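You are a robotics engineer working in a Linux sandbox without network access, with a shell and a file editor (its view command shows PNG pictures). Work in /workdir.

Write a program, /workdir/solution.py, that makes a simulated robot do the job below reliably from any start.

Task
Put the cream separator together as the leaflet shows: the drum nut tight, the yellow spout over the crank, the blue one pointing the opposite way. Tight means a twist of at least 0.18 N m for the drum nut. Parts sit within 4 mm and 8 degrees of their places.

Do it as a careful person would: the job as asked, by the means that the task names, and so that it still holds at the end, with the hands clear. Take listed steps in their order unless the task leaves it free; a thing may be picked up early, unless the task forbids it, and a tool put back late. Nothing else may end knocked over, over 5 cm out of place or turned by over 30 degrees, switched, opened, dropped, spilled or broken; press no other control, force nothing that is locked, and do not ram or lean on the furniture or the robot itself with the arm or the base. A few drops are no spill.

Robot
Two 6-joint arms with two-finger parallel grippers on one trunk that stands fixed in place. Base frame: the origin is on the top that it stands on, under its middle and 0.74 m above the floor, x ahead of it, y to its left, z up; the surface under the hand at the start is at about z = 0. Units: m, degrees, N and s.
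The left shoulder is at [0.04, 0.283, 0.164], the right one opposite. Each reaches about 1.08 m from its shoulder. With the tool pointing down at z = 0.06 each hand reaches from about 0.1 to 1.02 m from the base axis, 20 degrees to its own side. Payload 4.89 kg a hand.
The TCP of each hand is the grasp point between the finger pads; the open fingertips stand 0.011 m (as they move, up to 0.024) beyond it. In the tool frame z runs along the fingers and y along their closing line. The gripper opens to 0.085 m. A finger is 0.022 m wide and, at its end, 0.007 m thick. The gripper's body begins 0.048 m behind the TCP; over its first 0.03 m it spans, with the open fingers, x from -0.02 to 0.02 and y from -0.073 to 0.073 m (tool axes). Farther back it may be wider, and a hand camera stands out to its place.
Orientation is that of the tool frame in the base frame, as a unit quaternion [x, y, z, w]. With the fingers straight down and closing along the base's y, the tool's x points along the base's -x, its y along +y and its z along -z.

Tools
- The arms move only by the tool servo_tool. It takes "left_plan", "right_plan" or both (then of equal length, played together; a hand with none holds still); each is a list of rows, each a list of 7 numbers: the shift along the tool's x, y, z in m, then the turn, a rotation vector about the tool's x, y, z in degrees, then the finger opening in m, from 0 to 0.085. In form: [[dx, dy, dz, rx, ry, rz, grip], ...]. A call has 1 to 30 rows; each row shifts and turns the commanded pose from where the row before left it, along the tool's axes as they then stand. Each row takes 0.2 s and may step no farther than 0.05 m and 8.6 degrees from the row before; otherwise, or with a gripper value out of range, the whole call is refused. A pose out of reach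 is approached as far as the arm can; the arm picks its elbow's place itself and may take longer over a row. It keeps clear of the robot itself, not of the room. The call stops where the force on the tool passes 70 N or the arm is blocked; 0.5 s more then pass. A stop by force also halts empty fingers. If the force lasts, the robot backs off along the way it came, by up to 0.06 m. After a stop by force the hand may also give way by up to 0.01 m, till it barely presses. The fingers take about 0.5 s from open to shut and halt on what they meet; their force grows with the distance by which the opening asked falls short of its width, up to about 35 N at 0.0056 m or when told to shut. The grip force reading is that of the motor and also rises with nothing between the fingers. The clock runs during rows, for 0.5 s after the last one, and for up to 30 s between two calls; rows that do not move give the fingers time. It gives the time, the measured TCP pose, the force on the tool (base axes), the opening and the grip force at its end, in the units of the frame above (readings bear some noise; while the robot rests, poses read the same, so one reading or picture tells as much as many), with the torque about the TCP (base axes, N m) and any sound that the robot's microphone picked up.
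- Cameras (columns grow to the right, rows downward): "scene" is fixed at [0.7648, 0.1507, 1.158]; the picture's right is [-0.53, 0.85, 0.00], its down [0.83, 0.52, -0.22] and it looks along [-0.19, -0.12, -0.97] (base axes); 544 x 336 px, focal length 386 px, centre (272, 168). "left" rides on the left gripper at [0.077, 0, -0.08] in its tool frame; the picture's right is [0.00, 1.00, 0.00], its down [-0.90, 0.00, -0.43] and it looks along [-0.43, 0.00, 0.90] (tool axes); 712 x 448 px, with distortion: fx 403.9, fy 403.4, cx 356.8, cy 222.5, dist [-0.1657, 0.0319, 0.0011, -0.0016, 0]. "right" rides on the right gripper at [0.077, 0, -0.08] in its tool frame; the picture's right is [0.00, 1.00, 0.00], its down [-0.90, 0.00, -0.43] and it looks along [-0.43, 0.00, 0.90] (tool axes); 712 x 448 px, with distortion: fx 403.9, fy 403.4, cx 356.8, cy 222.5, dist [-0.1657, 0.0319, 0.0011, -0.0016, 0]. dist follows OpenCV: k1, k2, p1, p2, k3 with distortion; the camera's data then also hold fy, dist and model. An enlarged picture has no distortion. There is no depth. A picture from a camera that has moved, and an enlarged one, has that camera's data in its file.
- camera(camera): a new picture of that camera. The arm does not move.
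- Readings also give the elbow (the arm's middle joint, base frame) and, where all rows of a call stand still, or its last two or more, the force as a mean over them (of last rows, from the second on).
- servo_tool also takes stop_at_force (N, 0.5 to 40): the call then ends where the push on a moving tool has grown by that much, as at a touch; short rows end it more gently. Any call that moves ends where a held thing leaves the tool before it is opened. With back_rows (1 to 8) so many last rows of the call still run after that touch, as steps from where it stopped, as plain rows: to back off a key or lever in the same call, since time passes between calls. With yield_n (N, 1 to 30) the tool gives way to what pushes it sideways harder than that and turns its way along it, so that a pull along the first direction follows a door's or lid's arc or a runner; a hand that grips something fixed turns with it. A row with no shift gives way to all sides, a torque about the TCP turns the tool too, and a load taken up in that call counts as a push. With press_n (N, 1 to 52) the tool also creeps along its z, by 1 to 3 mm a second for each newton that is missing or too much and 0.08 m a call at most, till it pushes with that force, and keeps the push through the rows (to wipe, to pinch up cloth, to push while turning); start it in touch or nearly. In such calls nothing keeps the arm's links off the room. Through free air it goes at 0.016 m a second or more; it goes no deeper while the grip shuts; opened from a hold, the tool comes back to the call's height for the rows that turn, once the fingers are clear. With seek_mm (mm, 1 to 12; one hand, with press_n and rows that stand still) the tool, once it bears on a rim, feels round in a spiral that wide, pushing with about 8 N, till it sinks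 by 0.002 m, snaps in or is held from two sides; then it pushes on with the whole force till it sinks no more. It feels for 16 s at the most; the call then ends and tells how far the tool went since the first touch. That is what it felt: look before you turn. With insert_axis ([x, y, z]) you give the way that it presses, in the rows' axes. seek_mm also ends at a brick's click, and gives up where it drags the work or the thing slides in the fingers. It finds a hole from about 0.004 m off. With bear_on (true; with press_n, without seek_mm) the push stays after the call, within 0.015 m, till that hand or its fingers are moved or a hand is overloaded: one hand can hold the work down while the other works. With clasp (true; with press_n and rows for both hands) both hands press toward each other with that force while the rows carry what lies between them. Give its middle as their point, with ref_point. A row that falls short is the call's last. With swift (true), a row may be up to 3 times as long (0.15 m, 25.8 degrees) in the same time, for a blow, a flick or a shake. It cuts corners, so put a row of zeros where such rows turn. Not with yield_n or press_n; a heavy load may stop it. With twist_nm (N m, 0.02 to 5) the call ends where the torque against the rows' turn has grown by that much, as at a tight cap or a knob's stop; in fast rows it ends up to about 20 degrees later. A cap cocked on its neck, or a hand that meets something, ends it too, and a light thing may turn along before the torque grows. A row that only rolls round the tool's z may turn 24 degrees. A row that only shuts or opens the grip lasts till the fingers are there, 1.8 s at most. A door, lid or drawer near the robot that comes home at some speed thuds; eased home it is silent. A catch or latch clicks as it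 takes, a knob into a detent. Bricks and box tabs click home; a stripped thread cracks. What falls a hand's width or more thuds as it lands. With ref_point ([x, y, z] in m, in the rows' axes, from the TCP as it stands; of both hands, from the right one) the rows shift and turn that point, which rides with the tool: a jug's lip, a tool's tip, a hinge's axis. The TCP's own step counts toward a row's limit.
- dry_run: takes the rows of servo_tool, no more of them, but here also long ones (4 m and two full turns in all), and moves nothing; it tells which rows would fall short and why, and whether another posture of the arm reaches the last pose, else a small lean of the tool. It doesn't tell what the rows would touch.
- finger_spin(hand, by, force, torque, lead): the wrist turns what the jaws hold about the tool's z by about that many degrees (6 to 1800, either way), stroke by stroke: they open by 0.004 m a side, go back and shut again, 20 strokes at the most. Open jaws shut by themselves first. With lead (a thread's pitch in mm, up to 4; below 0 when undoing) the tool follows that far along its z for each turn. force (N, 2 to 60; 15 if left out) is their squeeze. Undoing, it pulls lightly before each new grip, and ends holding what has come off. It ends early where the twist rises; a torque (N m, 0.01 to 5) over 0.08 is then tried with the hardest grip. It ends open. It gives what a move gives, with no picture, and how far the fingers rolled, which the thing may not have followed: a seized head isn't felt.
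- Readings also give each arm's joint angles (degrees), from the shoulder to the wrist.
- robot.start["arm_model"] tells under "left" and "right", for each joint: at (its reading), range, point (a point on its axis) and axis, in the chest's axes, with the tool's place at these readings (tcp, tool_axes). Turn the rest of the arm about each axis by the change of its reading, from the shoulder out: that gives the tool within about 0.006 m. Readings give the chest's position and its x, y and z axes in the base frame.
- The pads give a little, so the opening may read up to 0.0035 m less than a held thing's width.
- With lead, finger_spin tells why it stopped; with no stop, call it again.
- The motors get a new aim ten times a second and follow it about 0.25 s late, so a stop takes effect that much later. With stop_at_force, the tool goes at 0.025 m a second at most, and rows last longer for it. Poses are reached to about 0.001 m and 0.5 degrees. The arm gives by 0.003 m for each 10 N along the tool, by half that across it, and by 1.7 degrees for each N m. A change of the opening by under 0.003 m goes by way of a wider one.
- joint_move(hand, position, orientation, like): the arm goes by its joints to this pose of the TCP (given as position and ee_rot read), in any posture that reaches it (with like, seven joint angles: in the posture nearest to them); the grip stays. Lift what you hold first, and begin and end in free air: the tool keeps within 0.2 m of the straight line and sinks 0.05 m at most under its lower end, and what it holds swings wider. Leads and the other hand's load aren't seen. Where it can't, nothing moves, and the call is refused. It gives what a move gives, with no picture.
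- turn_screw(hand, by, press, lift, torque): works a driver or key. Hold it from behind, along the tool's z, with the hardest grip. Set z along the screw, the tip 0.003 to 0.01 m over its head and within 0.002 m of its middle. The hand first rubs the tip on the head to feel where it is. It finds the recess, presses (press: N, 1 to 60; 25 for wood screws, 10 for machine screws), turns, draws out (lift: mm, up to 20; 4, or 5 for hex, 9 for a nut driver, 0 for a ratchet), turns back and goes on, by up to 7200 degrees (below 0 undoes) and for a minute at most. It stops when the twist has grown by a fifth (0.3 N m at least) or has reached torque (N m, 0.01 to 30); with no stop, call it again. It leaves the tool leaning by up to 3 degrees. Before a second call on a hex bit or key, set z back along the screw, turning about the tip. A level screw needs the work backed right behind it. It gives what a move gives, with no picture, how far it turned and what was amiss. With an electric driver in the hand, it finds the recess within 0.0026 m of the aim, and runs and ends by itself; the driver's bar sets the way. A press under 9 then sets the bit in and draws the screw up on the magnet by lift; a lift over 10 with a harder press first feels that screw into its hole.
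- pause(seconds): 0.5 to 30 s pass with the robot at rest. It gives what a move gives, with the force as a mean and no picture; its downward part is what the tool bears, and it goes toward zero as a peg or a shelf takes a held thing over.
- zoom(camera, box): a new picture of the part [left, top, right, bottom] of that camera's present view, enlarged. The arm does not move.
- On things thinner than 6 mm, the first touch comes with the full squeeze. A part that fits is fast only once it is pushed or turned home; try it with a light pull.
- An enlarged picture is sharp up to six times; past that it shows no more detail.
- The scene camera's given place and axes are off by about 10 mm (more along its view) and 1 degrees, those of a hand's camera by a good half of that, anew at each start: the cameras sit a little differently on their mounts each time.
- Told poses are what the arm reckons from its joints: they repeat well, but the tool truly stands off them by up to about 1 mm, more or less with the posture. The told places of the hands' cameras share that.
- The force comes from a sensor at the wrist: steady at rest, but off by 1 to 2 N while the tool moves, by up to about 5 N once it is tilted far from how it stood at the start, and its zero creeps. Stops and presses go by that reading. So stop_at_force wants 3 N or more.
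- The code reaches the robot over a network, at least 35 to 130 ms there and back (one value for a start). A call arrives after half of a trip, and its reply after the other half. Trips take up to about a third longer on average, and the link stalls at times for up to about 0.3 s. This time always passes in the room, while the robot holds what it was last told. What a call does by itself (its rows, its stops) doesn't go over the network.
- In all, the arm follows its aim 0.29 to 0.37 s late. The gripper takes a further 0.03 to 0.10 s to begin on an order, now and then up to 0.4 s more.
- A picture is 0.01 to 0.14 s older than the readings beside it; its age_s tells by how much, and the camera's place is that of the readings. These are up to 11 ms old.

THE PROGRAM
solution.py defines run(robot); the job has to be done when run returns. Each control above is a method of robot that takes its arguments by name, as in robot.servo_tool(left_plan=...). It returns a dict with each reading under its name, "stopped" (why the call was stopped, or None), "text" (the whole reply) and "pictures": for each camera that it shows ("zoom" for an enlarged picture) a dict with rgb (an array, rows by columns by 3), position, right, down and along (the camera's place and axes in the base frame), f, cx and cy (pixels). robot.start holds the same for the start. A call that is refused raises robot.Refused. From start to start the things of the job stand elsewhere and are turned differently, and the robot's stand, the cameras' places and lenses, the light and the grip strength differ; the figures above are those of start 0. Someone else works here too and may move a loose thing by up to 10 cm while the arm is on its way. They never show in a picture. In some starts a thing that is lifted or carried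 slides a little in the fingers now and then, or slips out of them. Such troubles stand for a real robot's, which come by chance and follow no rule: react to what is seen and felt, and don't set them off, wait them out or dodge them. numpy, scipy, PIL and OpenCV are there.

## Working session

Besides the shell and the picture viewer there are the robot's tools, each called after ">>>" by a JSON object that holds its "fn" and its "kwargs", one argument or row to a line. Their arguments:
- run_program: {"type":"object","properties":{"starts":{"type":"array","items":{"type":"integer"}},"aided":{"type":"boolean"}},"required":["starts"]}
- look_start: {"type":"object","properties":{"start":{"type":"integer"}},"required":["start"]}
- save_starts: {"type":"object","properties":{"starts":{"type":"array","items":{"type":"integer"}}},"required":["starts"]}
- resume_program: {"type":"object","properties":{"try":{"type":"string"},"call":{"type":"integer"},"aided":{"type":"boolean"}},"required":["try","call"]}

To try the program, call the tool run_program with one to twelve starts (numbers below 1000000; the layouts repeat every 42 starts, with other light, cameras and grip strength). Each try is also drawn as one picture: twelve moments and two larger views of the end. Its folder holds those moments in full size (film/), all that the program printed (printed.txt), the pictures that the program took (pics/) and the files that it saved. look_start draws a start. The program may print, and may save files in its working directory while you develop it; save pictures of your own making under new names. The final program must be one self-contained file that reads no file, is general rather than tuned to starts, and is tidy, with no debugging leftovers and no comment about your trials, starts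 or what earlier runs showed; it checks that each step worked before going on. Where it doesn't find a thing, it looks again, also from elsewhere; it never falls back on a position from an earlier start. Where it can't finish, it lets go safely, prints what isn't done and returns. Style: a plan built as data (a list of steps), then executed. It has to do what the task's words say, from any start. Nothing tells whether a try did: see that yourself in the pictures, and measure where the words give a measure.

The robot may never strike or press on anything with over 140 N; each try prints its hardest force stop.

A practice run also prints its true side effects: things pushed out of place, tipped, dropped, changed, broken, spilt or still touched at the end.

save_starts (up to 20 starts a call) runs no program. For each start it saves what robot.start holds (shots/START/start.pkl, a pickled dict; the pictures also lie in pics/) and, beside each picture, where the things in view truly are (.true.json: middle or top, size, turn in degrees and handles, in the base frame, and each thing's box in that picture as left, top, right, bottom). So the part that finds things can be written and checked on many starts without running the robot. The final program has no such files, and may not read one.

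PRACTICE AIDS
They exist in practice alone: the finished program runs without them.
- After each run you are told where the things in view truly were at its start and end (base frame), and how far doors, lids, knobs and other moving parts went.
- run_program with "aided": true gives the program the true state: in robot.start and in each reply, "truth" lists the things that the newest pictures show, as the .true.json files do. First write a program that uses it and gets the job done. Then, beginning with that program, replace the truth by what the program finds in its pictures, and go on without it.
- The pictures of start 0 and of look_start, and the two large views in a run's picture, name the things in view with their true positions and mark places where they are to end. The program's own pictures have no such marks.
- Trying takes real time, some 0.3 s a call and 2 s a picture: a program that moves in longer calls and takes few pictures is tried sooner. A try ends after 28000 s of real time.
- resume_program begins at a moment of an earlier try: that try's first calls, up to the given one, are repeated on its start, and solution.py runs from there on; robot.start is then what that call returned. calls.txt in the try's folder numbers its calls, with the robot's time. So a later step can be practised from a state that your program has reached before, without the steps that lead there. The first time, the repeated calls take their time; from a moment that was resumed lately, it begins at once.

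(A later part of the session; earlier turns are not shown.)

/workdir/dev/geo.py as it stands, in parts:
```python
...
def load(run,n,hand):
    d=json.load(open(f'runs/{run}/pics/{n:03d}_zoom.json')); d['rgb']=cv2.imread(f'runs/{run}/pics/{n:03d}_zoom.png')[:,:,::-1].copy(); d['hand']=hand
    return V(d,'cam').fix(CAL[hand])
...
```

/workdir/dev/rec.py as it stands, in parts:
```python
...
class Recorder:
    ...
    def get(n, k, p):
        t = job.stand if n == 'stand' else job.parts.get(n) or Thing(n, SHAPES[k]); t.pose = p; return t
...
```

View /workdir/runs/010_start9/film.png

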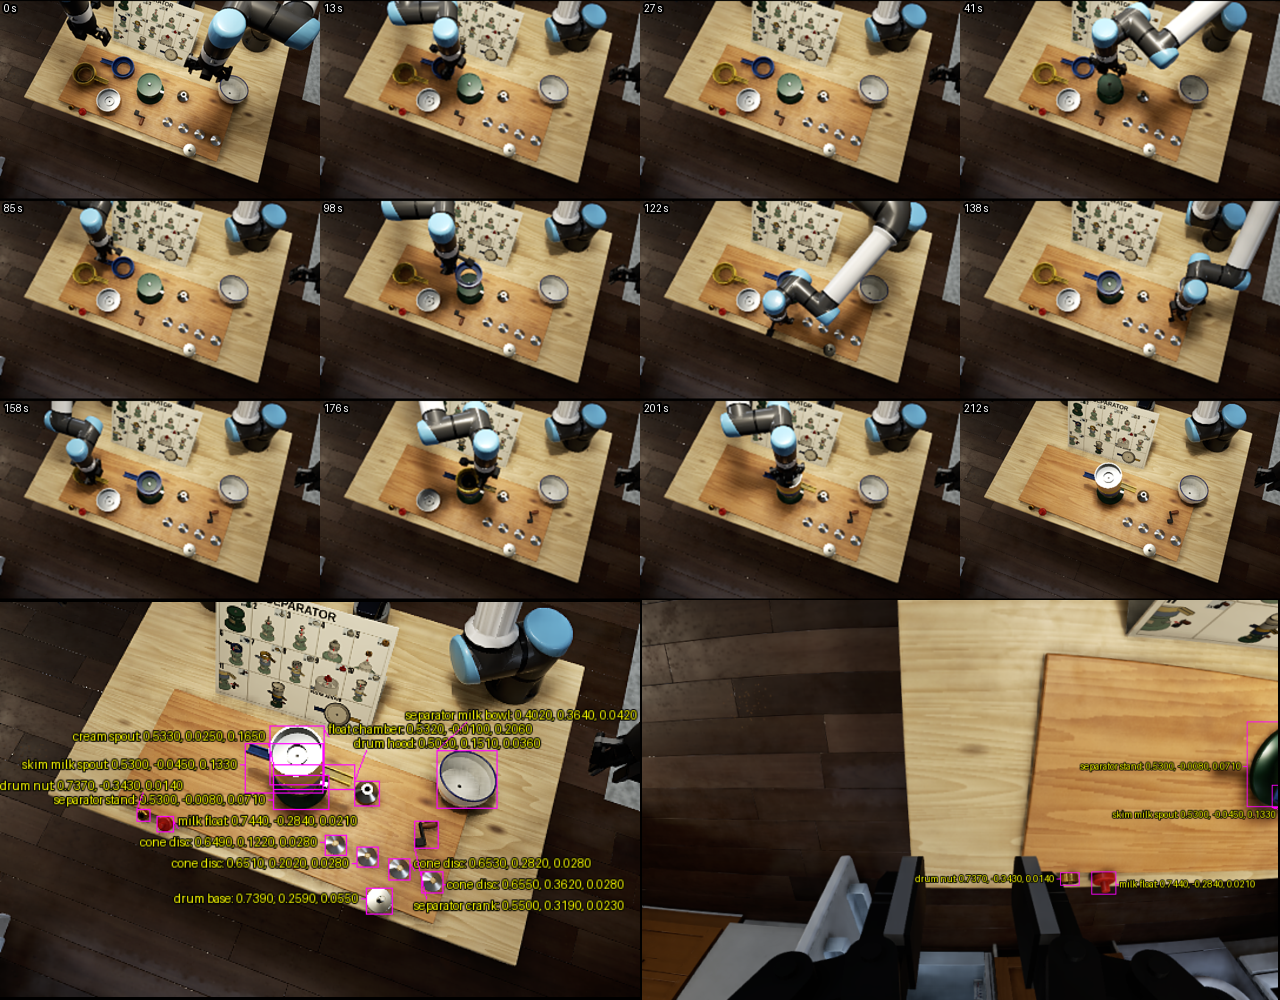

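```bash
cd /workdir; cat > /tmp/q.py <<'E'
exec(open('/workdir/dev/ld.py').read())
for run in ('008_start16','008_start3','009_start2','009_start4','010_start9','010_start4','005_start0'):
    try: L=pickle.load(open(f'runs/{run}/log.pkl','rb'))
    except Exception as e: print(run,e); continue
    print('==',run)
    for i,(n,k,r) in enumerate(L):
        ex=[l for l in r['text'].split('\n') if 'leant' in l or 'hardest' in l or 'touch' in l]
        if ex: print(i,ex,r.get('right_joint angles'),r.get('right_position'),r.get('right_elbow'))
E
python3 /tmp/q.py; ls runs/010_start9/film; grep -n "leaflet" runs/010_start9/notes.txt; python3 - <<'E'
import json,glob
for f in glob.glob('/workdir/shots/9/pics/*scene*.true.json'):
    d=json.load(open(f)); d=d if isinstance(d,list) else d['things']
    print([t for t in d if 'leaflet' in t['name'] or 'board' in t['name'] or 'stand' in t['name']])
E
```

```text
== 008_start16
7 ['the right upper arm leant on something, up to 4 N'] [-10.5, 34.2, 0.0, 88.9, 123.0, 90.0, -10.5] [0.7404, -0.4104, 0.0599] [0.2959, -0.4568, 0.5161]
== 008_start3
1 ['the left upper arm leant on something, up to 5 N'] [23.9, 1.8, 0.0, 81.7, 83.4, 90.1, 23.7] [0.465, -0.0941, 0.3916] [0.0689, -0.4078, 0.589]
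== 009_start2
== 009_start4
== 010_start9
87 ['the right upper arm leant on something, up to 77 N', 'hardest press of base, trunk or arm so far: 75 N'] [2.5, 46.2, 0.0, 37.3, 63.2, 85.1, -34.0] [0.7589, -0.2349, 0.2417] [0.366, -0.4, 0.4579]
88 ['the right upper arm leant on something, up to 51 N', 'hardest press of base, trunk or arm so far: 75 N'] [-33.8, -14.6, 0.0, 95.1, 80.6, 89.9, -34.1] [0.4504, -0.52, 0.3982] [-0.025, -0.3547, 0.5751]
== 010_start4
141 ['the right upper arm leant on something, up to 8 N'] [-1.7, 54.2, 0.0, 67.4, 29.9, 19.6, 88.2] [0.6648, -0.0763, 0.1088] [0.405, -0.4239, 0.4119]
005_start0 [Errno 2] No such file or directory: 'runs/005_start0/log.pkl'
00_0s.png
01_13s.png
02_27s.png
03_41s.png
04_85s.png
05_98s.png
06_122s.png
07_138s.png
08_158s.png
09_176s.png
10_201s.png
11_212s.png
3: 26  45s stand stand [530.7  -9.7  13.7] t0.0 y88.5 board board [570.  -11.6   0.1] t0.0 y-1.7 leaflet leaflet [ 341. -101.    0.] t0.0 y-4.0
[{'name': 'separator stand', 'centre': [0.53, -0.008, 0.071], 'size': [0.139, 0.136, 0.113], 'yaw': 89.0, 'tilt': 0, 'foot_top_z': [0.014, 0.127], 'box': [232, 122, 279, 176]}, {'name': 'cream separator leaflet', 'centre': [0.241, -0.091, 0.133], 'size': [0.42, 0.193, 0.265], 'yaw': 87.0, 'tilt': 0, 'foot_top_z': [0.0, 0.265], 'box': [190, 0, 347, 114]}, {'name': 'separator board', 'centre': [0.57, -0.011, 0.019], 'size': [0.82, 0.33, 0.038], 'yaw': 89.0, 'tilt': 0, 'foot_top_z': [0.0, 0.038], 'box': [99, 74, 399, 274]}]
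```

```bash
cd /workdir; wc -l dev/src/*.py; cat dev/build.sh; cat dev/rec.py; ls runs
```

```text
   86 dev/src/0_head.py
  212 dev/src/1_parts.py
  234 dev/src/2_vision.py
  160 dev/src/3_bench.py
  234 dev/src/4_arm.py
  126 dev/src/5_grips.py
  346 dev/src/6_job.py
 1398 total
#!/bin/bash
# build.sh [final] | build.sh dev "ONLY list" "RESUME tuple"
cd /workdir
python3 - "$@" <<'P'
import sys,glob
src='\n\n\n'.join(open(f).read().strip('\n') for f in sorted(glob.glob('dev/src/*.py')))+'\n'
a=sys.argv[1:]+['','','']
if a[0]=='final':
    src=''.join(l for l in src.splitlines(True) if '#DEV' not in l)
else:
    src+=open('dev/rec.py').read()+'ONLY = %s\nRESUME = %s\n'%(a[1] or None,a[2] or None)
open('solution.py','w').write(src)
P


# ================= dev recorder (not part of the final program)
import pickle as _pickle, time as _time, traceback as _tb, os as _os
np.set_printoptions(precision=2, suppress=True, linewidth=220)
_R = [None]
def desc(T): return 'None' if T is None else '%s t%.1f y%.1f' % ((T[:3, 3] * 1000).round(1), tilt_of(T), np.degrees(np.arctan2(T[1, 0], T[0, 0])))
def delta(A, B, tool=False):
    return 'd%s r%s' % (((B - A)[:3, 3] * 1000).round(1), rotation_vector(B @ inverse(A)).round(1))
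def note(*a):
    r = _R[0]
    line = '%3d %3.0fs ' % (len(r.log) - 1, r.now) + ' '.join((x.name + ' ' + desc(x.pose)) if isinstance(x, Thing) else str(x) for x in a)
    r.notes.append(line); open('notes.txt', 'a').write(line + '\n')
class Recorder:
    def __init__(s, robot):
        s._r = robot; s.start = robot.start; s.Refused = robot.Refused; s.log = [('start', {}, s._slim(robot.start))]; s.t0 = _time.time(); s.inside = 0.; s.now = 0; s.notes = []; s.states = {}; s.job = None
    def _slim(s, r):
        r = dict(r); r['pictures'] = {k: {**{a: b for a, b in v.items() if a != 'rgb'}, 'png': cv2.imencode('.jpg', v['rgb'], [1, 97, cv2.IMWRITE_JPEG_SAMPLING_FACTOR, cv2.IMWRITE_JPEG_SAMPLING_FACTOR_444])[1]} for k, v in r.get('pictures', {}).items()}
        return r
    def __getattr__(s, name):
        def call(**kw):
            t = _time.time(); r = getattr(s._r, name)(**kw); s.inside += _time.time() - t; s.now = r.get('time_s', s.now)
            s.log.append((name, kw, s._slim(r)))
            if s.job and name == 'zoom': s.states[len(s.log) - 1] = _state(s.job)
            return r
        return call
    def save(s):
        _pickle.dump(s.log, open('log.pkl', 'wb')); _pickle.dump(s.states, open('states.pkl', 'wb')); print('REAL %.0f s, in calls %.0f s' % (_time.time() - s.t0, s.inside))
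def _state(job):
    b = job.bench; T = lambda L: [(t.name, t.kind, None if t.pose is None else t.pose.copy()) for t in L]
    return dict(board=b.board.pose.copy(), fixtures=T(b.fixtures), tower=T(b.tower), loose=T(b.loose), arm=job.arm and job.arm.hand,
                arms=[(a.camera.mount.copy(), a.opening, a.load and T([a.load])[0]) for a in job.arms])
def _restore(job, s):
    b = job.bench; b.board.pose = s['board']; b.leaflet.pose = s['fixtures'][0][2]
    b.fixtures = [b.leaflet] + [Thing(n, PEG, p) for n, k, p in s['fixtures'][1:]]
    def get(n, k, p):
        t = job.stand if n == 'stand' else job.parts.get(n) or Thing(n, SHAPES[k]); t.pose = p; return t
    b.tower = [get(*t) for t in s['tower']]; b.loose = [get(*t) for t in s['loose']]
    for a, (m, o, l) in zip(job.arms, s['arms']):
        a.camera.mount = m; a.opening = o; a.load = l and Thing(l[0], SHAPES[l[1]], l[2]); a.least_gap = .003
        if a.hand == s['arm']: job.arm = a
def dev_start(robot, job, to_do):
    robot.job = job
    if RESUME:
        s = _pickle.load(open(f'/workdir/runs/{RESUME[0]}/states.pkl', 'rb'))[RESUME[1]]
        _restore(job, s); to_do = to_do[-s['left']:]
    if ONLY: to_do = [t for t in to_do if t.part in ONLY]
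    return job, to_do
def dev_checkpoint(robot, job, to_do):
    robot.states[to_do[0].part + ('-aside' if to_do[0].on == 'board' else '')] = dict(_state(job), left=[i for i, t in enumerate(PLAN[::-1], 1) if t is to_do[0]][0]); note('==== STEP', to_do[0].part)
_run = run
def run(robot):
    rec = _R[0] = Recorder(robot)
    if RESUME:
        s0 = _pickle.load(open(f'/workdir/runs/{RESUME[0]}/log.pkl', 'rb'))
        first = dict(s0[0][2]); first['pictures'] = {k: dict(v, rgb=np.zeros((448, 712, 3))) for k, v in first['pictures'].items()}
        rec.start = {**first, **robot.pause(seconds=.5), 'pictures': first['pictures']}
    try: _run(rec)
    except Exception: print(_tb.format_exc()[-900:])
    finally: rec.save()
002_start0
004_start0
005_start0
006_start0
007_start13
007_start3
007_start4
007_start9
008_start16
008_start3
009_start2
009_start4
010_start4
010_start9
```

```bash
cd /workdir; cat dev/src/0_head.py dev/src/1_parts.py dev/src/2_vision.py
```

```text
"""Puts the cream separator together in the order of its leaflet.

Parts are found by fitting their outlines to pictures from the hand cameras, whose mounts are
first calibrated on the stand. Moves are checked against a model of the room before they run.
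Part drawings are in millimetres; everything else is in metres, degrees and newtons.
"""
from dataclasses import dataclass, field
from functools import lru_cache
from itertools import product

import cv2
import numpy as np
from scipy.spatial.transform import Rotation

MM = 0.001
X, Y, Z = np.eye(3)
HANDS = ("left", "right")


class Setback(Exception):
    """An attempt did not work; the message says what was seen or felt."""


# ---------------------------------------------------------------- frames

def unit(v):
    return v / np.maximum(np.linalg.norm(v, axis=-1, keepdims=True), 1e-12)


def frame(rotation=np.eye(3), position=(0, 0, 0)):
    pose = np.eye(4)
    pose[:3, :3], pose[:3, 3] = rotation, position
    return pose


def shift(vector):
    return frame(position=vector)


def turn(axis, degrees):
    return frame(cv2.Rodrigues(np.asarray(axis, float) * np.radians(degrees))[0])


def turn_about(point, axis, degrees):
    return shift(point) @ turn(axis, degrees) @ shift(-np.asarray(point))


def inverse(pose):
    return frame(pose[:3, :3].T, -pose[:3, :3].T @ pose[:3, 3])


def carry(pose, points):
    return np.asarray(points) @ pose[:3, :3].T + pose[:3, 3]


def rotation_vector(rotation):
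    return Rotation.from_matrix(rotation[:3, :3]).as_rotvec(degrees=True)


def angle_between(a, b):
    return float(np.degrees(np.arccos(np.clip(unit(a) @ unit(b), -1, 1))))


def tilt_of(pose):
    return angle_between(pose[:3, 2], Z)


def heading(azimuth, elevation=0.0):
    a, e = np.radians([azimuth, elevation])
    return np.array([np.cos(a) * np.cos(e), np.sin(a) * np.cos(e), np.sin(e)])


def upright_turn(axis):
    """The smallest turn that brings an axis to the vertical."""
    return turn(unit(np.cross(axis, Z)), angle_between(axis, Z))


def between(a, b, share):
    pose = a @ turn(rotation_vector(inverse(a) @ b), share)
    pose[:3, 3] = a[:3, 3] + share * (b[:3, 3] - a[:3, 3])
    return pose


DOWN = turn(Y, 180)


# ---------------------------------------------------------------- shapes

def box(xs, ys, zs, pose=np.eye(4)):
    """A box from its extents in mm, as (pose of its middle, half sizes)."""
    extents = np.array([xs, ys, zs], float) * MM
    return pose @ shift(extents.mean(1)), np.abs(extents[:, 1] - extents[:, 0]) / 2


def box_skin(block, spacing):
    pose, half = block
    axes = [np.linspace(-h, h, int(2 * h / spacing) + 2) for h in half]
    points = np.stack(np.meshgrid(*axes), -1).reshape(-1, 3)
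    return carry(pose, points[np.isclose(np.abs(points), half).any(1)])


def loop(corners, weight=1.0):
    return [(a, b, weight) for a, b in zip(corners, corners[1:] + corners[:1])]


def square(half, z, weight=1.0):
    return loop([(half, half, z), (-half, half, z), (-half, -half, z), (half, -half, z)], weight)


class Shape:
    """A turned profile plus boxes, with the rims and straight edges that show in pictures."""
    CELL = 0.25 * MM

    def __init__(self, profile=(), rims=(), boxes=(), lines=(), axis=(0, 0), spacing=2.5 * MM):
        self.profile = np.array(profile, float).reshape(-1, 2) * MM
        self.axis = np.array([*axis, 0.0]) * MM
        self.boxes = list(boxes)
        edges = [self._rim(r * MM, z * MM, w, spacing) for r, z, w in rims]
        edges += [self._line(np.array(a) * MM, np.array(b) * MM, w, spacing) for a, b, w in lines]
        self.edges = np.vstack(edges) if edges else np.zeros((0, 7))
        skin = [box_skin(b, max(4 * MM, b[1].max() / 8)) for b in self.boxes]
        for a, b in zip(self.profile, self.profile[1:]):
            for r, z in np.linspace(a, b, int(np.linalg.norm(b - a) / (12 * MM)) + 2)[1:]:
                skin.append(self._rim(r, z, 1, 9 * MM)[:, :3])
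        self.skin = np.vstack(skin)
        self.middle = (self.skin.min(0) + self.skin.max(0)) / 2
        self.radius = np.linalg.norm(self.skin - self.middle, axis=1).max()
        if len(self.profile):
            self._tabulate_profile()

    def _rim(self, r, z, weight, spacing):
        a = np.linspace(0, 2 * np.pi, int(np.clip(2 * np.pi * r / spacing, 24, 100)), endpoint=False)
        c, s, one = np.cos(a), np.sin(a), np.ones_like(a)
        points = np.stack([r * c, r * s, z * one], 1) + self.axis
        return np.column_stack([points, -s, c, 0 * one, weight * one])

    @staticmethod
    def _line(a, b, weight, spacing):
        count = int(np.clip(np.linalg.norm(b - a) / spacing, 4, 40))
        points = a + np.outer((np.arange(count) + 1) / (count + 1), b - a)
        return np.column_stack([points, np.tile([*unit(b - a), weight], (count, 1))])

    def _tabulate_profile(self):
        self.corner = np.array([0.0, self.profile[:, 1].min() - 30 * MM])
        columns, rows = ((self.profile.max(0) + 30 * MM - self.corner) / self.CELL).astype(int)
        inside = np.zeros((rows, columns), np.uint8)
        cv2.fillPoly(inside, [np.round((self.profile - self.corner) / self.CELL).astype(np.int32)], 1)
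        self.table = self.CELL * (cv2.distanceTransform(1 - inside, cv2.DIST_L2, 0)
                                  - np.maximum(cv2.distanceTransform(inside, cv2.DIST_L2, 0) - 1, 0))

    def distance(self, points):
        """Signed distance of points, given in the shape's own frame."""
        least = np.full(len(points), np.inf)
        if len(self.profile):
            local = points - self.axis
            cell = (np.stack([np.hypot(local[:, 0], local[:, 1]), local[:, 2]], 1) - self.corner) / self.CELL
            held = np.clip(cell, 0, np.array(self.table.shape[::-1]) - 1)
            column, row = np.round(held).astype(int).T
            least = self.table[row, column] + np.hypot(*(cell - held).T) * self.CELL
        for pose, half in self.boxes:
            over = np.abs(carry(inverse(pose), points)) - half
            least = np.minimum(least, np.linalg.norm(np.maximum(over, 0), axis=1) + np.minimum(over.max(1), 0))
        return least

    def hides(self, points, eye):
        """Which points have some of this shape between them and the eye."""
        length = np.linalg.norm(eye - points, axis=1)
        rays = (eye - points) / length[:, None]
        hidden = np.zeros(len(points), bool)
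        nearest = ((self.middle - points) * rays).sum(1)
        chord = self.radius ** 2 - ((self.middle - points) ** 2).sum(1) + nearest ** 2
        near = np.flatnonzero(chord > 0)
        if not len(near):
            return hidden
        points, rays, length = points[near], rays[near], length[near]
        for pose, half in self.boxes:
            start, way = carry(inverse(pose), points), rays @ pose[:3, :3] + 1e-12
            ends = np.stack([(side * (half - 0.25 * MM) - start) / way for side in (-1, 1)])
            hidden[near] |= np.maximum(ends.min(0).max(1), 0.8 * MM) < np.minimum(ends.max(0).min(1), length)
        if len(self.profile):
            first = np.maximum(nearest[near] - np.sqrt(chord[near]), 1.0 * MM)
            steps = first[:, None] + np.arange(0, 2 * self.radius, 2 * MM)
            local = (points - self.axis)[:, None] + steps[..., None] * rays[:, None]
            cells = [(np.hypot(local[..., 0], local[..., 1]) / self.CELL).astype(np.float32),
                     ((local[..., 2] - self.corner[1]) / self.CELL).astype(np.float32)]
            depth = cv2.remap(self.table, *cells, cv2.INTER_NEAREST, borderValue=1.0)
            hidden[near] |= ((depth < -0.3 * MM) & (steps < length[:, None])).any(1)
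        return hidden

    def outline(self, eye):
        """Edge samples (point, tangent, weight) that are not hidden by the shape itself."""
        edges = [self.edges]
        local = eye - self.axis
        away, bearing = max(np.hypot(*local[:2]), 1e-6), np.arctan2(local[1], local[0])
        for (r0, z0), (r1, z1) in zip(self.profile, self.profile[1:]):
            if z1 - z0 > 4 * MM and abs(cosine := (r0 + (r1 - r0) * (local[2] - z0) / (z1 - z0)) / away) < 1:
                for a in (bearing - np.arccos(cosine), bearing + np.arccos(cosine)):
                    ends = [self.axis + [r * np.cos(a), r * np.sin(a), z] for r, z in ((r0, z0), (r1, z1))]
                    seen = np.sin(np.radians(angle_between(ends[1] - ends[0], eye - ends[0])))
                    edges.append(self._line(*ends, 0.6 * seen, 2.5 * MM))
        edges = np.vstack(edges)
        return edges[~self.hides(edges[:, :3], eye)]


def spout_shape():
    slope = turn_about([0.055, 0, 0.027], Y, 6)
    corner = lambda *point: carry(slope, np.array(point) * MM) / MM
    lines = [(corner(57, side * y, z), corner(125, side * y, z), weight)
             for side in (-1, 1) for y, z, weight in ((11, 33, 1.0), (8, 33, 0.5), (11, 20.6, 0.7))]
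    return Shape([(34, 6), (45, 6), (45, 0), (49, 0), (51, 2), (51, 5), (56, 5), (56, 38), (52, 38), (52, 10.5),
                  (37.3, 10.5), (37.3, 18), (34, 18)],
                 [(56, 38, 1), (52, 38, 1), (37.3, 18, 0.7), (34, 18, 0.7), (56, 5, 0.5), (34, 6, 0.3)],
                 [box((54, 125), ys, (20.4, top), slope) for ys, top in (((-11, 11), 23), ((-11, -8), 33.3), ((8, 11), 33.3))],
                 lines)


def crank_shape():
    corners = [(9.5, 9.5), (-9.5, 9.5), (-9.5, -9.5), (9.5, -9.5)]
    lines = square(9.5, 0) + [((x, y, 0), (x, y, 18), 1) for x, y in corners]
    lines += loop([(46.6, 9, 23.6), (-9, 9, 23.6), (-9, -9, 23.6), (46.6, -9, 23.6)])
    lines += [((10, y, 18.3), (46, y, 18.3), 0.7) for y in (-9, 9)] + [((46.6, -9, 18.3), (46.6, 9, 18.3), 0.7)]
    return Shape([(0, 24), (5.5, 24), (9, 35), (9, 54), (5.5, 62), (0, 62)], [(5.5, 62, 0.5)],
                 [box((-9.5, 9.5), (-9.5, 9.5), (0, 18)), box((-9.3, 47), (-9.3, 9.3), (18, 24))], lines, axis=(38, 0))


def shaft_shape():
    end = [(69.5, 5, 63.2), (69.5, -5, 63.2), (69.5, -5, 53.2), (69.5, 5, 53.2)]
    return Shape(boxes=[box((40, 53), (-12, 12), (46, 70)), box((53, 70), (-5, 5), (53.2, 63.2))],
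                 lines=loop(end, 0.7) + [((54, y, z), (x, y, z), 1) for x, y, z in end], spacing=1.5 * MM)


def drum_base_shape():
    upright = [((x, y, 0), (x, y, 16), 1) for x, y in product((-13, 13), repeat=2)]
    return Shape([(0, 16), (29, 16), (29, 23.8), (28.3, 24.5), (7, 24.5), (7, 66), (6, 67), (6, 80), (5, 81), (0, 81)],
                 [(28.6, 24.3, 1), (29, 16.3, 0.5), (5, 81, 1), (7, 66, 0.4), (7, 24.5, 0.4)],
                 [box((-13, 13), (-13, 13), (0, 16))], square(13, 0) + square(7.5, 0, 0.7) + upright)


SHAPES = {
    "stand": Shape([(0, 0), (68, 0), (68, 8.5), (42, 16), (42, 84), (56, 94), (56, 106.2), (52, 106.2), (52, 101), (0, 101)],
                   [(55.9, 106.2, 1), (51.85, 106.2, 1), (56, 94, 0.4), (68, 8.5, 0.3)]),
    "spindle": Shape(boxes=[box((-6, 6), (-6, 6), (101, 112.3))], lines=square(4.65, 113.5) + square(6, 112, 0.5)),
    "shaft": shaft_shape(),
    "drum base": drum_base_shape(),
    "disc": Shape([(22, 0), (24, 0), (24, 5), (7.75, 18), (7.75, 13)], [(24, 5, 1), (7.75, 18, 1), (24, 0, 0.5)]),
    "hood": Shape([(26, 0), (29, 0), (29, 22.5), (13, 38), (13, 44), (7.75, 44), (7.75, 37), (26, 21)],
                  [(29, 22.5, 0.8), (13, 44, 1), (7.75, 44, 1.5), (29, 0, 0.4), (13, 38, 0.4)]),
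    "nut": Shape([(6.2, 0), (12.8, 0), (13.8, 1), (13.8, 13), (12.8, 14), (6.2, 14)],
                 [(6.2, 14, 1), (13.7, 13, 1), (13.7, 1, 1), (6.2, 0, 1)], spacing=1.5 * MM),
    "spout": spout_shape(),
    "chamber": Shape([(0, 21), (45, 21), (45, 0), (49, 0), (51, 2), (51, 5), (56, 5), (56, 56), (52, 56), (52, 25.5),
                      (23.4, 25.5), (23.4, 39.5), (21.6, 39.5), (20.2, 38.3), (20.2, 25.5), (0, 25.5)],
                     [(56, 56, 1), (52, 56, 1), (23.4, 39.5, 1), (20.2, 38.3, 0.6), (3.75, 25.5, 1), (56, 5, 0.4)]),
    "float": Shape([(0, 0), (17, 0), (19, 2), (19, 10), (17, 12), (7, 12), (7, 27), (6, 28), (0, 28)],
                   [(18.9, 10, 1), (18.9, 2, 1), (17, 12, 0.4), (7, 27, 0.6), (6, 28, 0.4)], spacing=2 * MM),
    "bowl": Shape([(0, 3), (45, 3), (45, 0), (49, 0), (51, 2), (51, 5), (56, 5), (69.5, 36), (69.5, 60), (70, 62),
                   (68.3, 64), (66, 62), (66, 39), (53, 9), (0, 7)],
                  [(70.2, 62, 1), (66.3, 62, 1), (4.75, 7, 1), (69.5, 36, 0.3)]),
    "crank": crank_shape(),
}
PEG = Shape([(0, 0), (8, 0), (6, 24), (0, 24)])
PEG_LIFT = 5 * MM
LEAFLET = Shape(boxes=[box((-3, 0), (-210, 210), (0, 328), turn(Y, -36))], spacing=10 * MM,
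                lines=[((0, -210, 0), (0, 210, 0), 1)] + [((0, y, 0), (-96, y, 132), 1) for y in (-210, 210)])
LEAFLET_CORNER = np.array([-193, 210, 265]) * MM
BOARD_HALF = np.array([165, 410]) * MM
BOARD_TOP = 14 * MM
BOARD = Shape(boxes=[box((-165, 165), (-410, 410), (0, 14))], spacing=15 * MM,
              lines=loop([(165, 410, 14), (-165, 410, 14), (-165, -410, 14), (165, -410, 14)]))
HOUSING = Shape(boxes=[box((66, 100), (-20, 20), (-115, -78)), box((-53, 66), (-25, 25), (-122, -80))])


def fingertip(gap):
    """How far the fingertips stand beyond the TCP; they swing forward on their links as they close."""
    return np.sqrt(0.0571 ** 2 - (gap / 2 - 0.0055) ** 2) - 0.0327


def gripper_boxes(gap):
    inner, tip = gap / 2 / MM, fingertip(gap) / MM
    boxes = [box((-20, 20), (-73, 73), (-80, -48))]
    for side in (-1, 1):
        across = lambda near, far: (side * near, side * far)
        boxes += [box((-11, 11), across(inner, inner + 7.2), (tip - 38, tip)),
                  box((-7.5, 7.5), across(inner + 7, inner + 13.5), (tip - 40, tip - 6.5)),
                  box((-19, 19), across(inner, inner + 33), (tip - 54, tip - 39)),
                  box((-19.5, 19.5), across(max(inner - 12, 0), min(inner + 52, 75)), (-50, tip - 52))]
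    return boxes


@lru_cache(maxsize=None)
def gripper_at(millimetres):
    return Shape(boxes=gripper_boxes(millimetres * MM))


def gripper_shape(gap):
    return gripper_at(round(gap / MM))


# ---------------------------------------------------------------- seeing

CAMERA_MOUNT = shift([0.0769, 0, -0.0803]) @ turn(Y, -25.5) @ turn(Z, 90)


@dataclass(eq=False)
class Thing:
    name: str
    shape: Shape
    pose: np.ndarray = None

    @property
    def kind(self):
        return next((kind for kind, shape in SHAPES.items() if shape is self.shape), None)

    @property
    def middle(self):
        return carry(self.pose, self.shape.middle)

    @property
    def skin(self):
        return carry(self.pose, self.shape.skin)

    def at(self, pose):
        return Thing(self.name, self.shape, pose)

    def turned(self, axis, degrees, about=None):
        return self.at(turn_about(self.middle if about is None else about, axis, degrees) @ self.pose)

    def distance(self, points):
        return self.shape.distance(carry(inverse(self.pose), points))

    def overlaps(self, other):
        if np.linalg.norm(self.middle - other.middle) > self.shape.radius + other.shape.radius:
            return False
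        return bool((self.distance(other.skin) < 0).mean() > 0.04 or np.linalg.norm(self.middle - other.middle) < 0.02)

    def hides(self, points, eye):
        back = inverse(self.pose)
        return self.shape.hides(carry(back, points), carry(back, eye))


@dataclass(eq=False)
class Camera:
    """Where a hand's camera sits in the tool's frame."""
    mount: np.ndarray = field(default_factory=CAMERA_MOUNT.copy)


def edge_field(image):
    """Per pixel the direction of the edge as (cos, sin) of twice its angle, fading where it is faint."""
    across, down = (cv2.Sobel(image, -1, *order, scale=1 / 8) for order in ((1, 0), (0, 1)))
    cosine, sine = (across ** 2 - down ** 2).sum(2), (2 * across * down).sum(2)
    strength = np.hypot(cosine, sine)
    scale = strength + np.float32(np.clip(6 * np.median(strength), 0.009 ** 2, 0.03 ** 2))
    return cv2.GaussianBlur(np.dstack([cosine / scale, sine / scale, np.ones_like(scale)]), (0, 0), 0.8)


class View:
    """One undistorted picture of a hand camera."""

    def __init__(self, picture, camera, tcp, gap):
        left, _, right = np.linalg.svd(np.stack([picture[axis] for axis in ("right", "down", "along")], 1))
        self.tool = frame(left @ right @ CAMERA_MOUNT[:3, :3].T, tcp)
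        self.camera, self.rgb = camera, picture["rgb"]
        self.fingers = Thing("fingers", gripper_shape(gap), self.tool)
        self.focal, self.centre = picture["f"], np.array([picture["cx"], picture["cy"]]) - 0.5
        self.image = cv2.GaussianBlur(np.sqrt(self.rgb / np.float32(255) + 0.01), (0, 0), 0.9)
        self.fields, level = [], self.image
        for _ in range(4):
            self.fields.append(edge_field(level))
            level = cv2.pyrDown(level)

    @property
    def pose(self):
        return self.tool @ self.camera.mount

    def project(self, points):
        local = carry(inverse(self.pose), points)
        return local[..., :2] / np.maximum(local[..., 2:], 0.01) * self.focal + self.centre

    def shows(self, points, margin=0.0):
        """Which points lie in the picture, or within a margin (m) of it."""
        pixels = self.project(points)
        slack = (margin * self.scale(points) - 3)[..., None]
        return ((pixels > -slack) & (pixels < np.array(self.rgb.shape[1::-1]) + slack)).all(-1)

    def scale(self, points):
        return self.focal / np.maximum((points - self.pose[:3, 3]) @ self.pose[:3, 2], 0.01)

    def sight(self, thing, others=(), margin=0.0):
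        """A thing's edges as this picture would show them: points, pixels, normals and weights that sum to
        the share of the outline that is in view."""
        eye = self.pose[:3, 3]
        edges = thing.shape.outline(carry(inverse(thing.pose), eye))
        points, weights = carry(thing.pose, edges[:, :3]), edges[:, 6] / edges[:, 6].sum()
        keep = self.shows(points, margin)
        for other in (self.fingers, *others):
            if other is not thing and keep.any():
                keep[keep] = ~other.hides(points[keep], eye)
        points, tangents = points[keep], edges[keep, 3:6] @ thing.pose[:3, :3].T
        pixels = self.project(points)
        along = unit(self.project(points + 0.1 * MM * tangents) - pixels)
        return points, pixels, along[:, ::-1] * [-1, 1], weights[keep]

    def nearest_edges(self, pixels, normals, reach):
        """How far along each normal (px) the picture's edge lies, and how clear it is (0 to 1)."""
        steps = np.arange(-reach - 1.5, reach + 1.6, 0.5)
        profile = 0
        for aside in (-1.5, 0, 1.5):
            spots = (pixels + aside * normals[:, ::-1] * [1, -1])[:, None] + steps[:, None] * normals[:, None]
            profile += cv2.remap(self.image, spots.astype(np.float32), None, cv2.INTER_CUBIC,
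                                 borderMode=cv2.BORDER_REPLICATE) / 3
        slope = np.linalg.norm(profile[:, 2:] - profile[:, :-2], axis=2)
        before, here, after = slope[:, :-2], slope[:, 1:-1], slope[:, 2:]
        merit = np.minimum(here, 0.05) * np.exp(-(steps[2:-2] / reach) ** 2 * 1.4) * (here > before) * (here >= after)
        best = np.arange(len(pixels)), merit.argmax(1)
        between_steps = (before - after)[best] / (2 * (before - 2 * here + after)[best] - 1e-9)
        clarity = np.clip((here[best] - 0.005) / 0.02, 0, 1) * (merit[best] > 0)
        return steps[2:-2][best[1]] + 0.5 * np.clip(between_steps, -1, 1), clarity

    def agreement(self, points, normals, weights, offsets, step):
        """For each offset of an outline: how well the picture's edges run along it, and how much of it shows."""
        level = int(np.clip(np.round(np.log2(step * self.scale(points.mean(0)) / 1.8)), 0, len(self.fields) - 1))
        local = carry(inverse(self.pose), points).astype(np.float32)
        moved = (offsets @ self.pose[:3, :3]).astype(np.float32)
        zoom = np.float32(self.focal / 2 ** level) / np.maximum(local[:, 2, None] + moved[:, 2], 0.01)
        maps = [(local[:, i, None] + moved[:, i]) * zoom + np.float32(self.centre[i] / 2 ** level) for i in (0, 1)]
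        found = cv2.remap(self.fields[level], *maps, cv2.INTER_LINEAR)
        wanted = np.array([normals[:, 0] ** 2 - normals[:, 1] ** 2, 2 * normals[:, 0] * normals[:, 1]])
        wanted = weights * (wanted - 0.8 * (wanted @ weights)[:, None])
        return wanted[0] @ found[..., 0] + wanted[1] @ found[..., 1], weights @ found[..., 2]

    def colour(self, points):
        """The typical red, green and blue at these points, relative to the bright parts of the picture."""
        column, row = self.project(points[self.shows(points)]).astype(int).T
        bright = np.percentile(self.rgb[::8, ::8, 0], 80)
        return np.median(self.rgb[row, column] + 3.0, axis=0) / bright if len(row) else np.zeros(3)


def lattice(reach, step, axes=(X, Y)):
    ticks = np.arange(-round(reach / step), round(reach / step) + 1) * step
    return np.stack(np.meshgrid(*[ticks] * len(axes)), -1).reshape(-1, len(axes)) @ np.array(axes)


def scan(thing, views, reach, step, others=(), axes=(X, Y)):
    """Slides a thing's outline over the pictures; gives the best score and the thing at that place."""
    offsets = lattice(reach, step, axes)
    total, shown = np.zeros(len(offsets)), 0.2
    for view in views:
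        if view.shows(thing.middle, thing.shape.radius / 2 + reach):
            points, _, normals, weights = view.sight(thing, others, margin=reach)
            if len(points) > 5:
                few = slice(None, None, len(points) // 70 + 1)
                agree, share = view.agreement(points[few], normals[few], weights[few] * few.step, offsets, step)
                total, shown = total + agree, shown + share
    score = total / shown
    return score.max(), thing.at(shift(offsets[score.argmax()]) @ thing.pose)


def best_of(guesses, views, reach, step, others=(), axes=(X, Y)):
    return max((scan(guess, views, reach, step, others, axes) for guess in guesses), key=lambda pair: pair[0])[1]


def twist(change):
    return frame(cv2.Rodrigues(change[:3])[0], change[3:])


def fit(things, views, pivot, turns, shifts, others=(), calibrate=None, roam=0.0, reaches=(2, 1.2, 0.7, 0.4)):
    """Moves things as one body until their edges lie on those in the pictures.

    The body turns and shifts about the pivot frame; turns (degrees) and shifts (mm) tell how unsure each of its
    axes is. A camera given as `calibrate` has its mount adjusted too. With `roam`, each picture is first
    searched that far around by itself. Edges are matched within each of the reaches (mm) in turn."""
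    spread = np.concatenate([np.radians(turns), np.array(shifts) * MM, np.radians([0.8] * 3), [8 * MM] * 3])
    change, starts = np.zeros(12), [inverse(pivot) @ thing.pose for thing in things]
    mount = calibrate and calibrate.mount
    for reach in reaches:
        matches = []
        for view, (thing, start) in product(views, zip(things, starts)):
            guess = scan(thing, [view], roam, roam / 24, others)[1] if roam else thing
            points, pixels, normals, weights = view.sight(guess, [t for t in (*things, *others) if t is not thing])
            if len(points):
                span = np.clip(round(reach * MM * view.scale(points).mean()), 2, 14)
                offsets, clarity = view.nearest_edges(pixels, normals, span)
                matches.append((view, carry(start @ inverse(guess.pose), points), normals,
                                (pixels * normals).sum(1) + offsets, clarity * weights * 40, span))
        for leniency in np.array([2000, 500, 150, 50, 0]) * roam:
            matrix, vector = np.diag(spread ** -2), -change / spread ** 2
            for view, local, normals, targets, weights, span in matches:
                points = carry(pivot @ twist(change[:6]), local)
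                seen = carry(inverse(view.pose), points)
                error = (view.project(points) * normals).sum(1) - targets
                pull = np.column_stack([normals, -(normals * seen[:, :2]).sum(1) / seen[:, 2]]) * view.focal / seen[:, 2:]
                on_body = pull @ view.pose[:3, :3].T @ pivot[:3, :3]
                on_camera = -pull * (view.camera is calibrate)
                slopes = np.hstack([np.cross(local, on_body), on_body, np.cross(seen, on_camera), on_camera])
                noise = 0.5 + 0.06 * MM * view.scale(points)
                weights = weights / noise ** 2 / (1 + (error / (leniency + 0.4 * span)) ** 2)
                matrix += slopes.T * weights @ slopes
                vector -= slopes.T @ (weights * error)
            change += np.linalg.solve(matrix, vector)
            if calibrate:
                calibrate.mount = mount @ twist(change[6:])
        for thing, start in zip(things, starts):
            thing.pose = pivot @ twist(change[:6]) @ start
        roam = 0.0


def likeness(thing, views, others=()):
    """From 0 to 1, how much of a thing's outline the pictures bear out; and how much of it they show."""
    total = shown = 0.0
    for view in views:
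        points, pixels, normals, weights = view.sight(thing, others)
        if len(points) > 5:
            tolerance = 0.8 + 0.2 * MM * view.scale(points)
            offsets, clarity = view.nearest_edges(pixels, normals, round(2 * tolerance.max()))
            close = weights * np.sqrt(clarity) * np.exp(-(offsets / tolerance) ** 4)
            agree, _ = view.agreement(points, normals, close, np.zeros((1, 3)), 0.25 * MM)
            total, shown = total + agree[0], shown + weights.sum()
    return total / (shown + 0.05), shown


def calibrate(camera, stand, views):
    """Finds the camera's mount from its pictures of the stand; gives how well they then agree."""
    trials = []
    for depth in range(-24, 25, 8):
        camera.mount, guess = CAMERA_MOUNT @ shift(depth * MM * Z), stand.at(stand.pose)
        fit([guess], views, shift(guess.pose[:3, 3]), (0.05, 0.05, 0.05), (20, 20, 0.3), calibrate=camera,
            roam=24 * MM, reaches=(1, 1.2, 0.7, 0.4, 0.4))
        trials.append((likeness(guess, views)[0], camera.mount, guess.pose))
    score, camera.mount, stand.pose = max(trials, key=lambda trial: trial[0])
    return score
```

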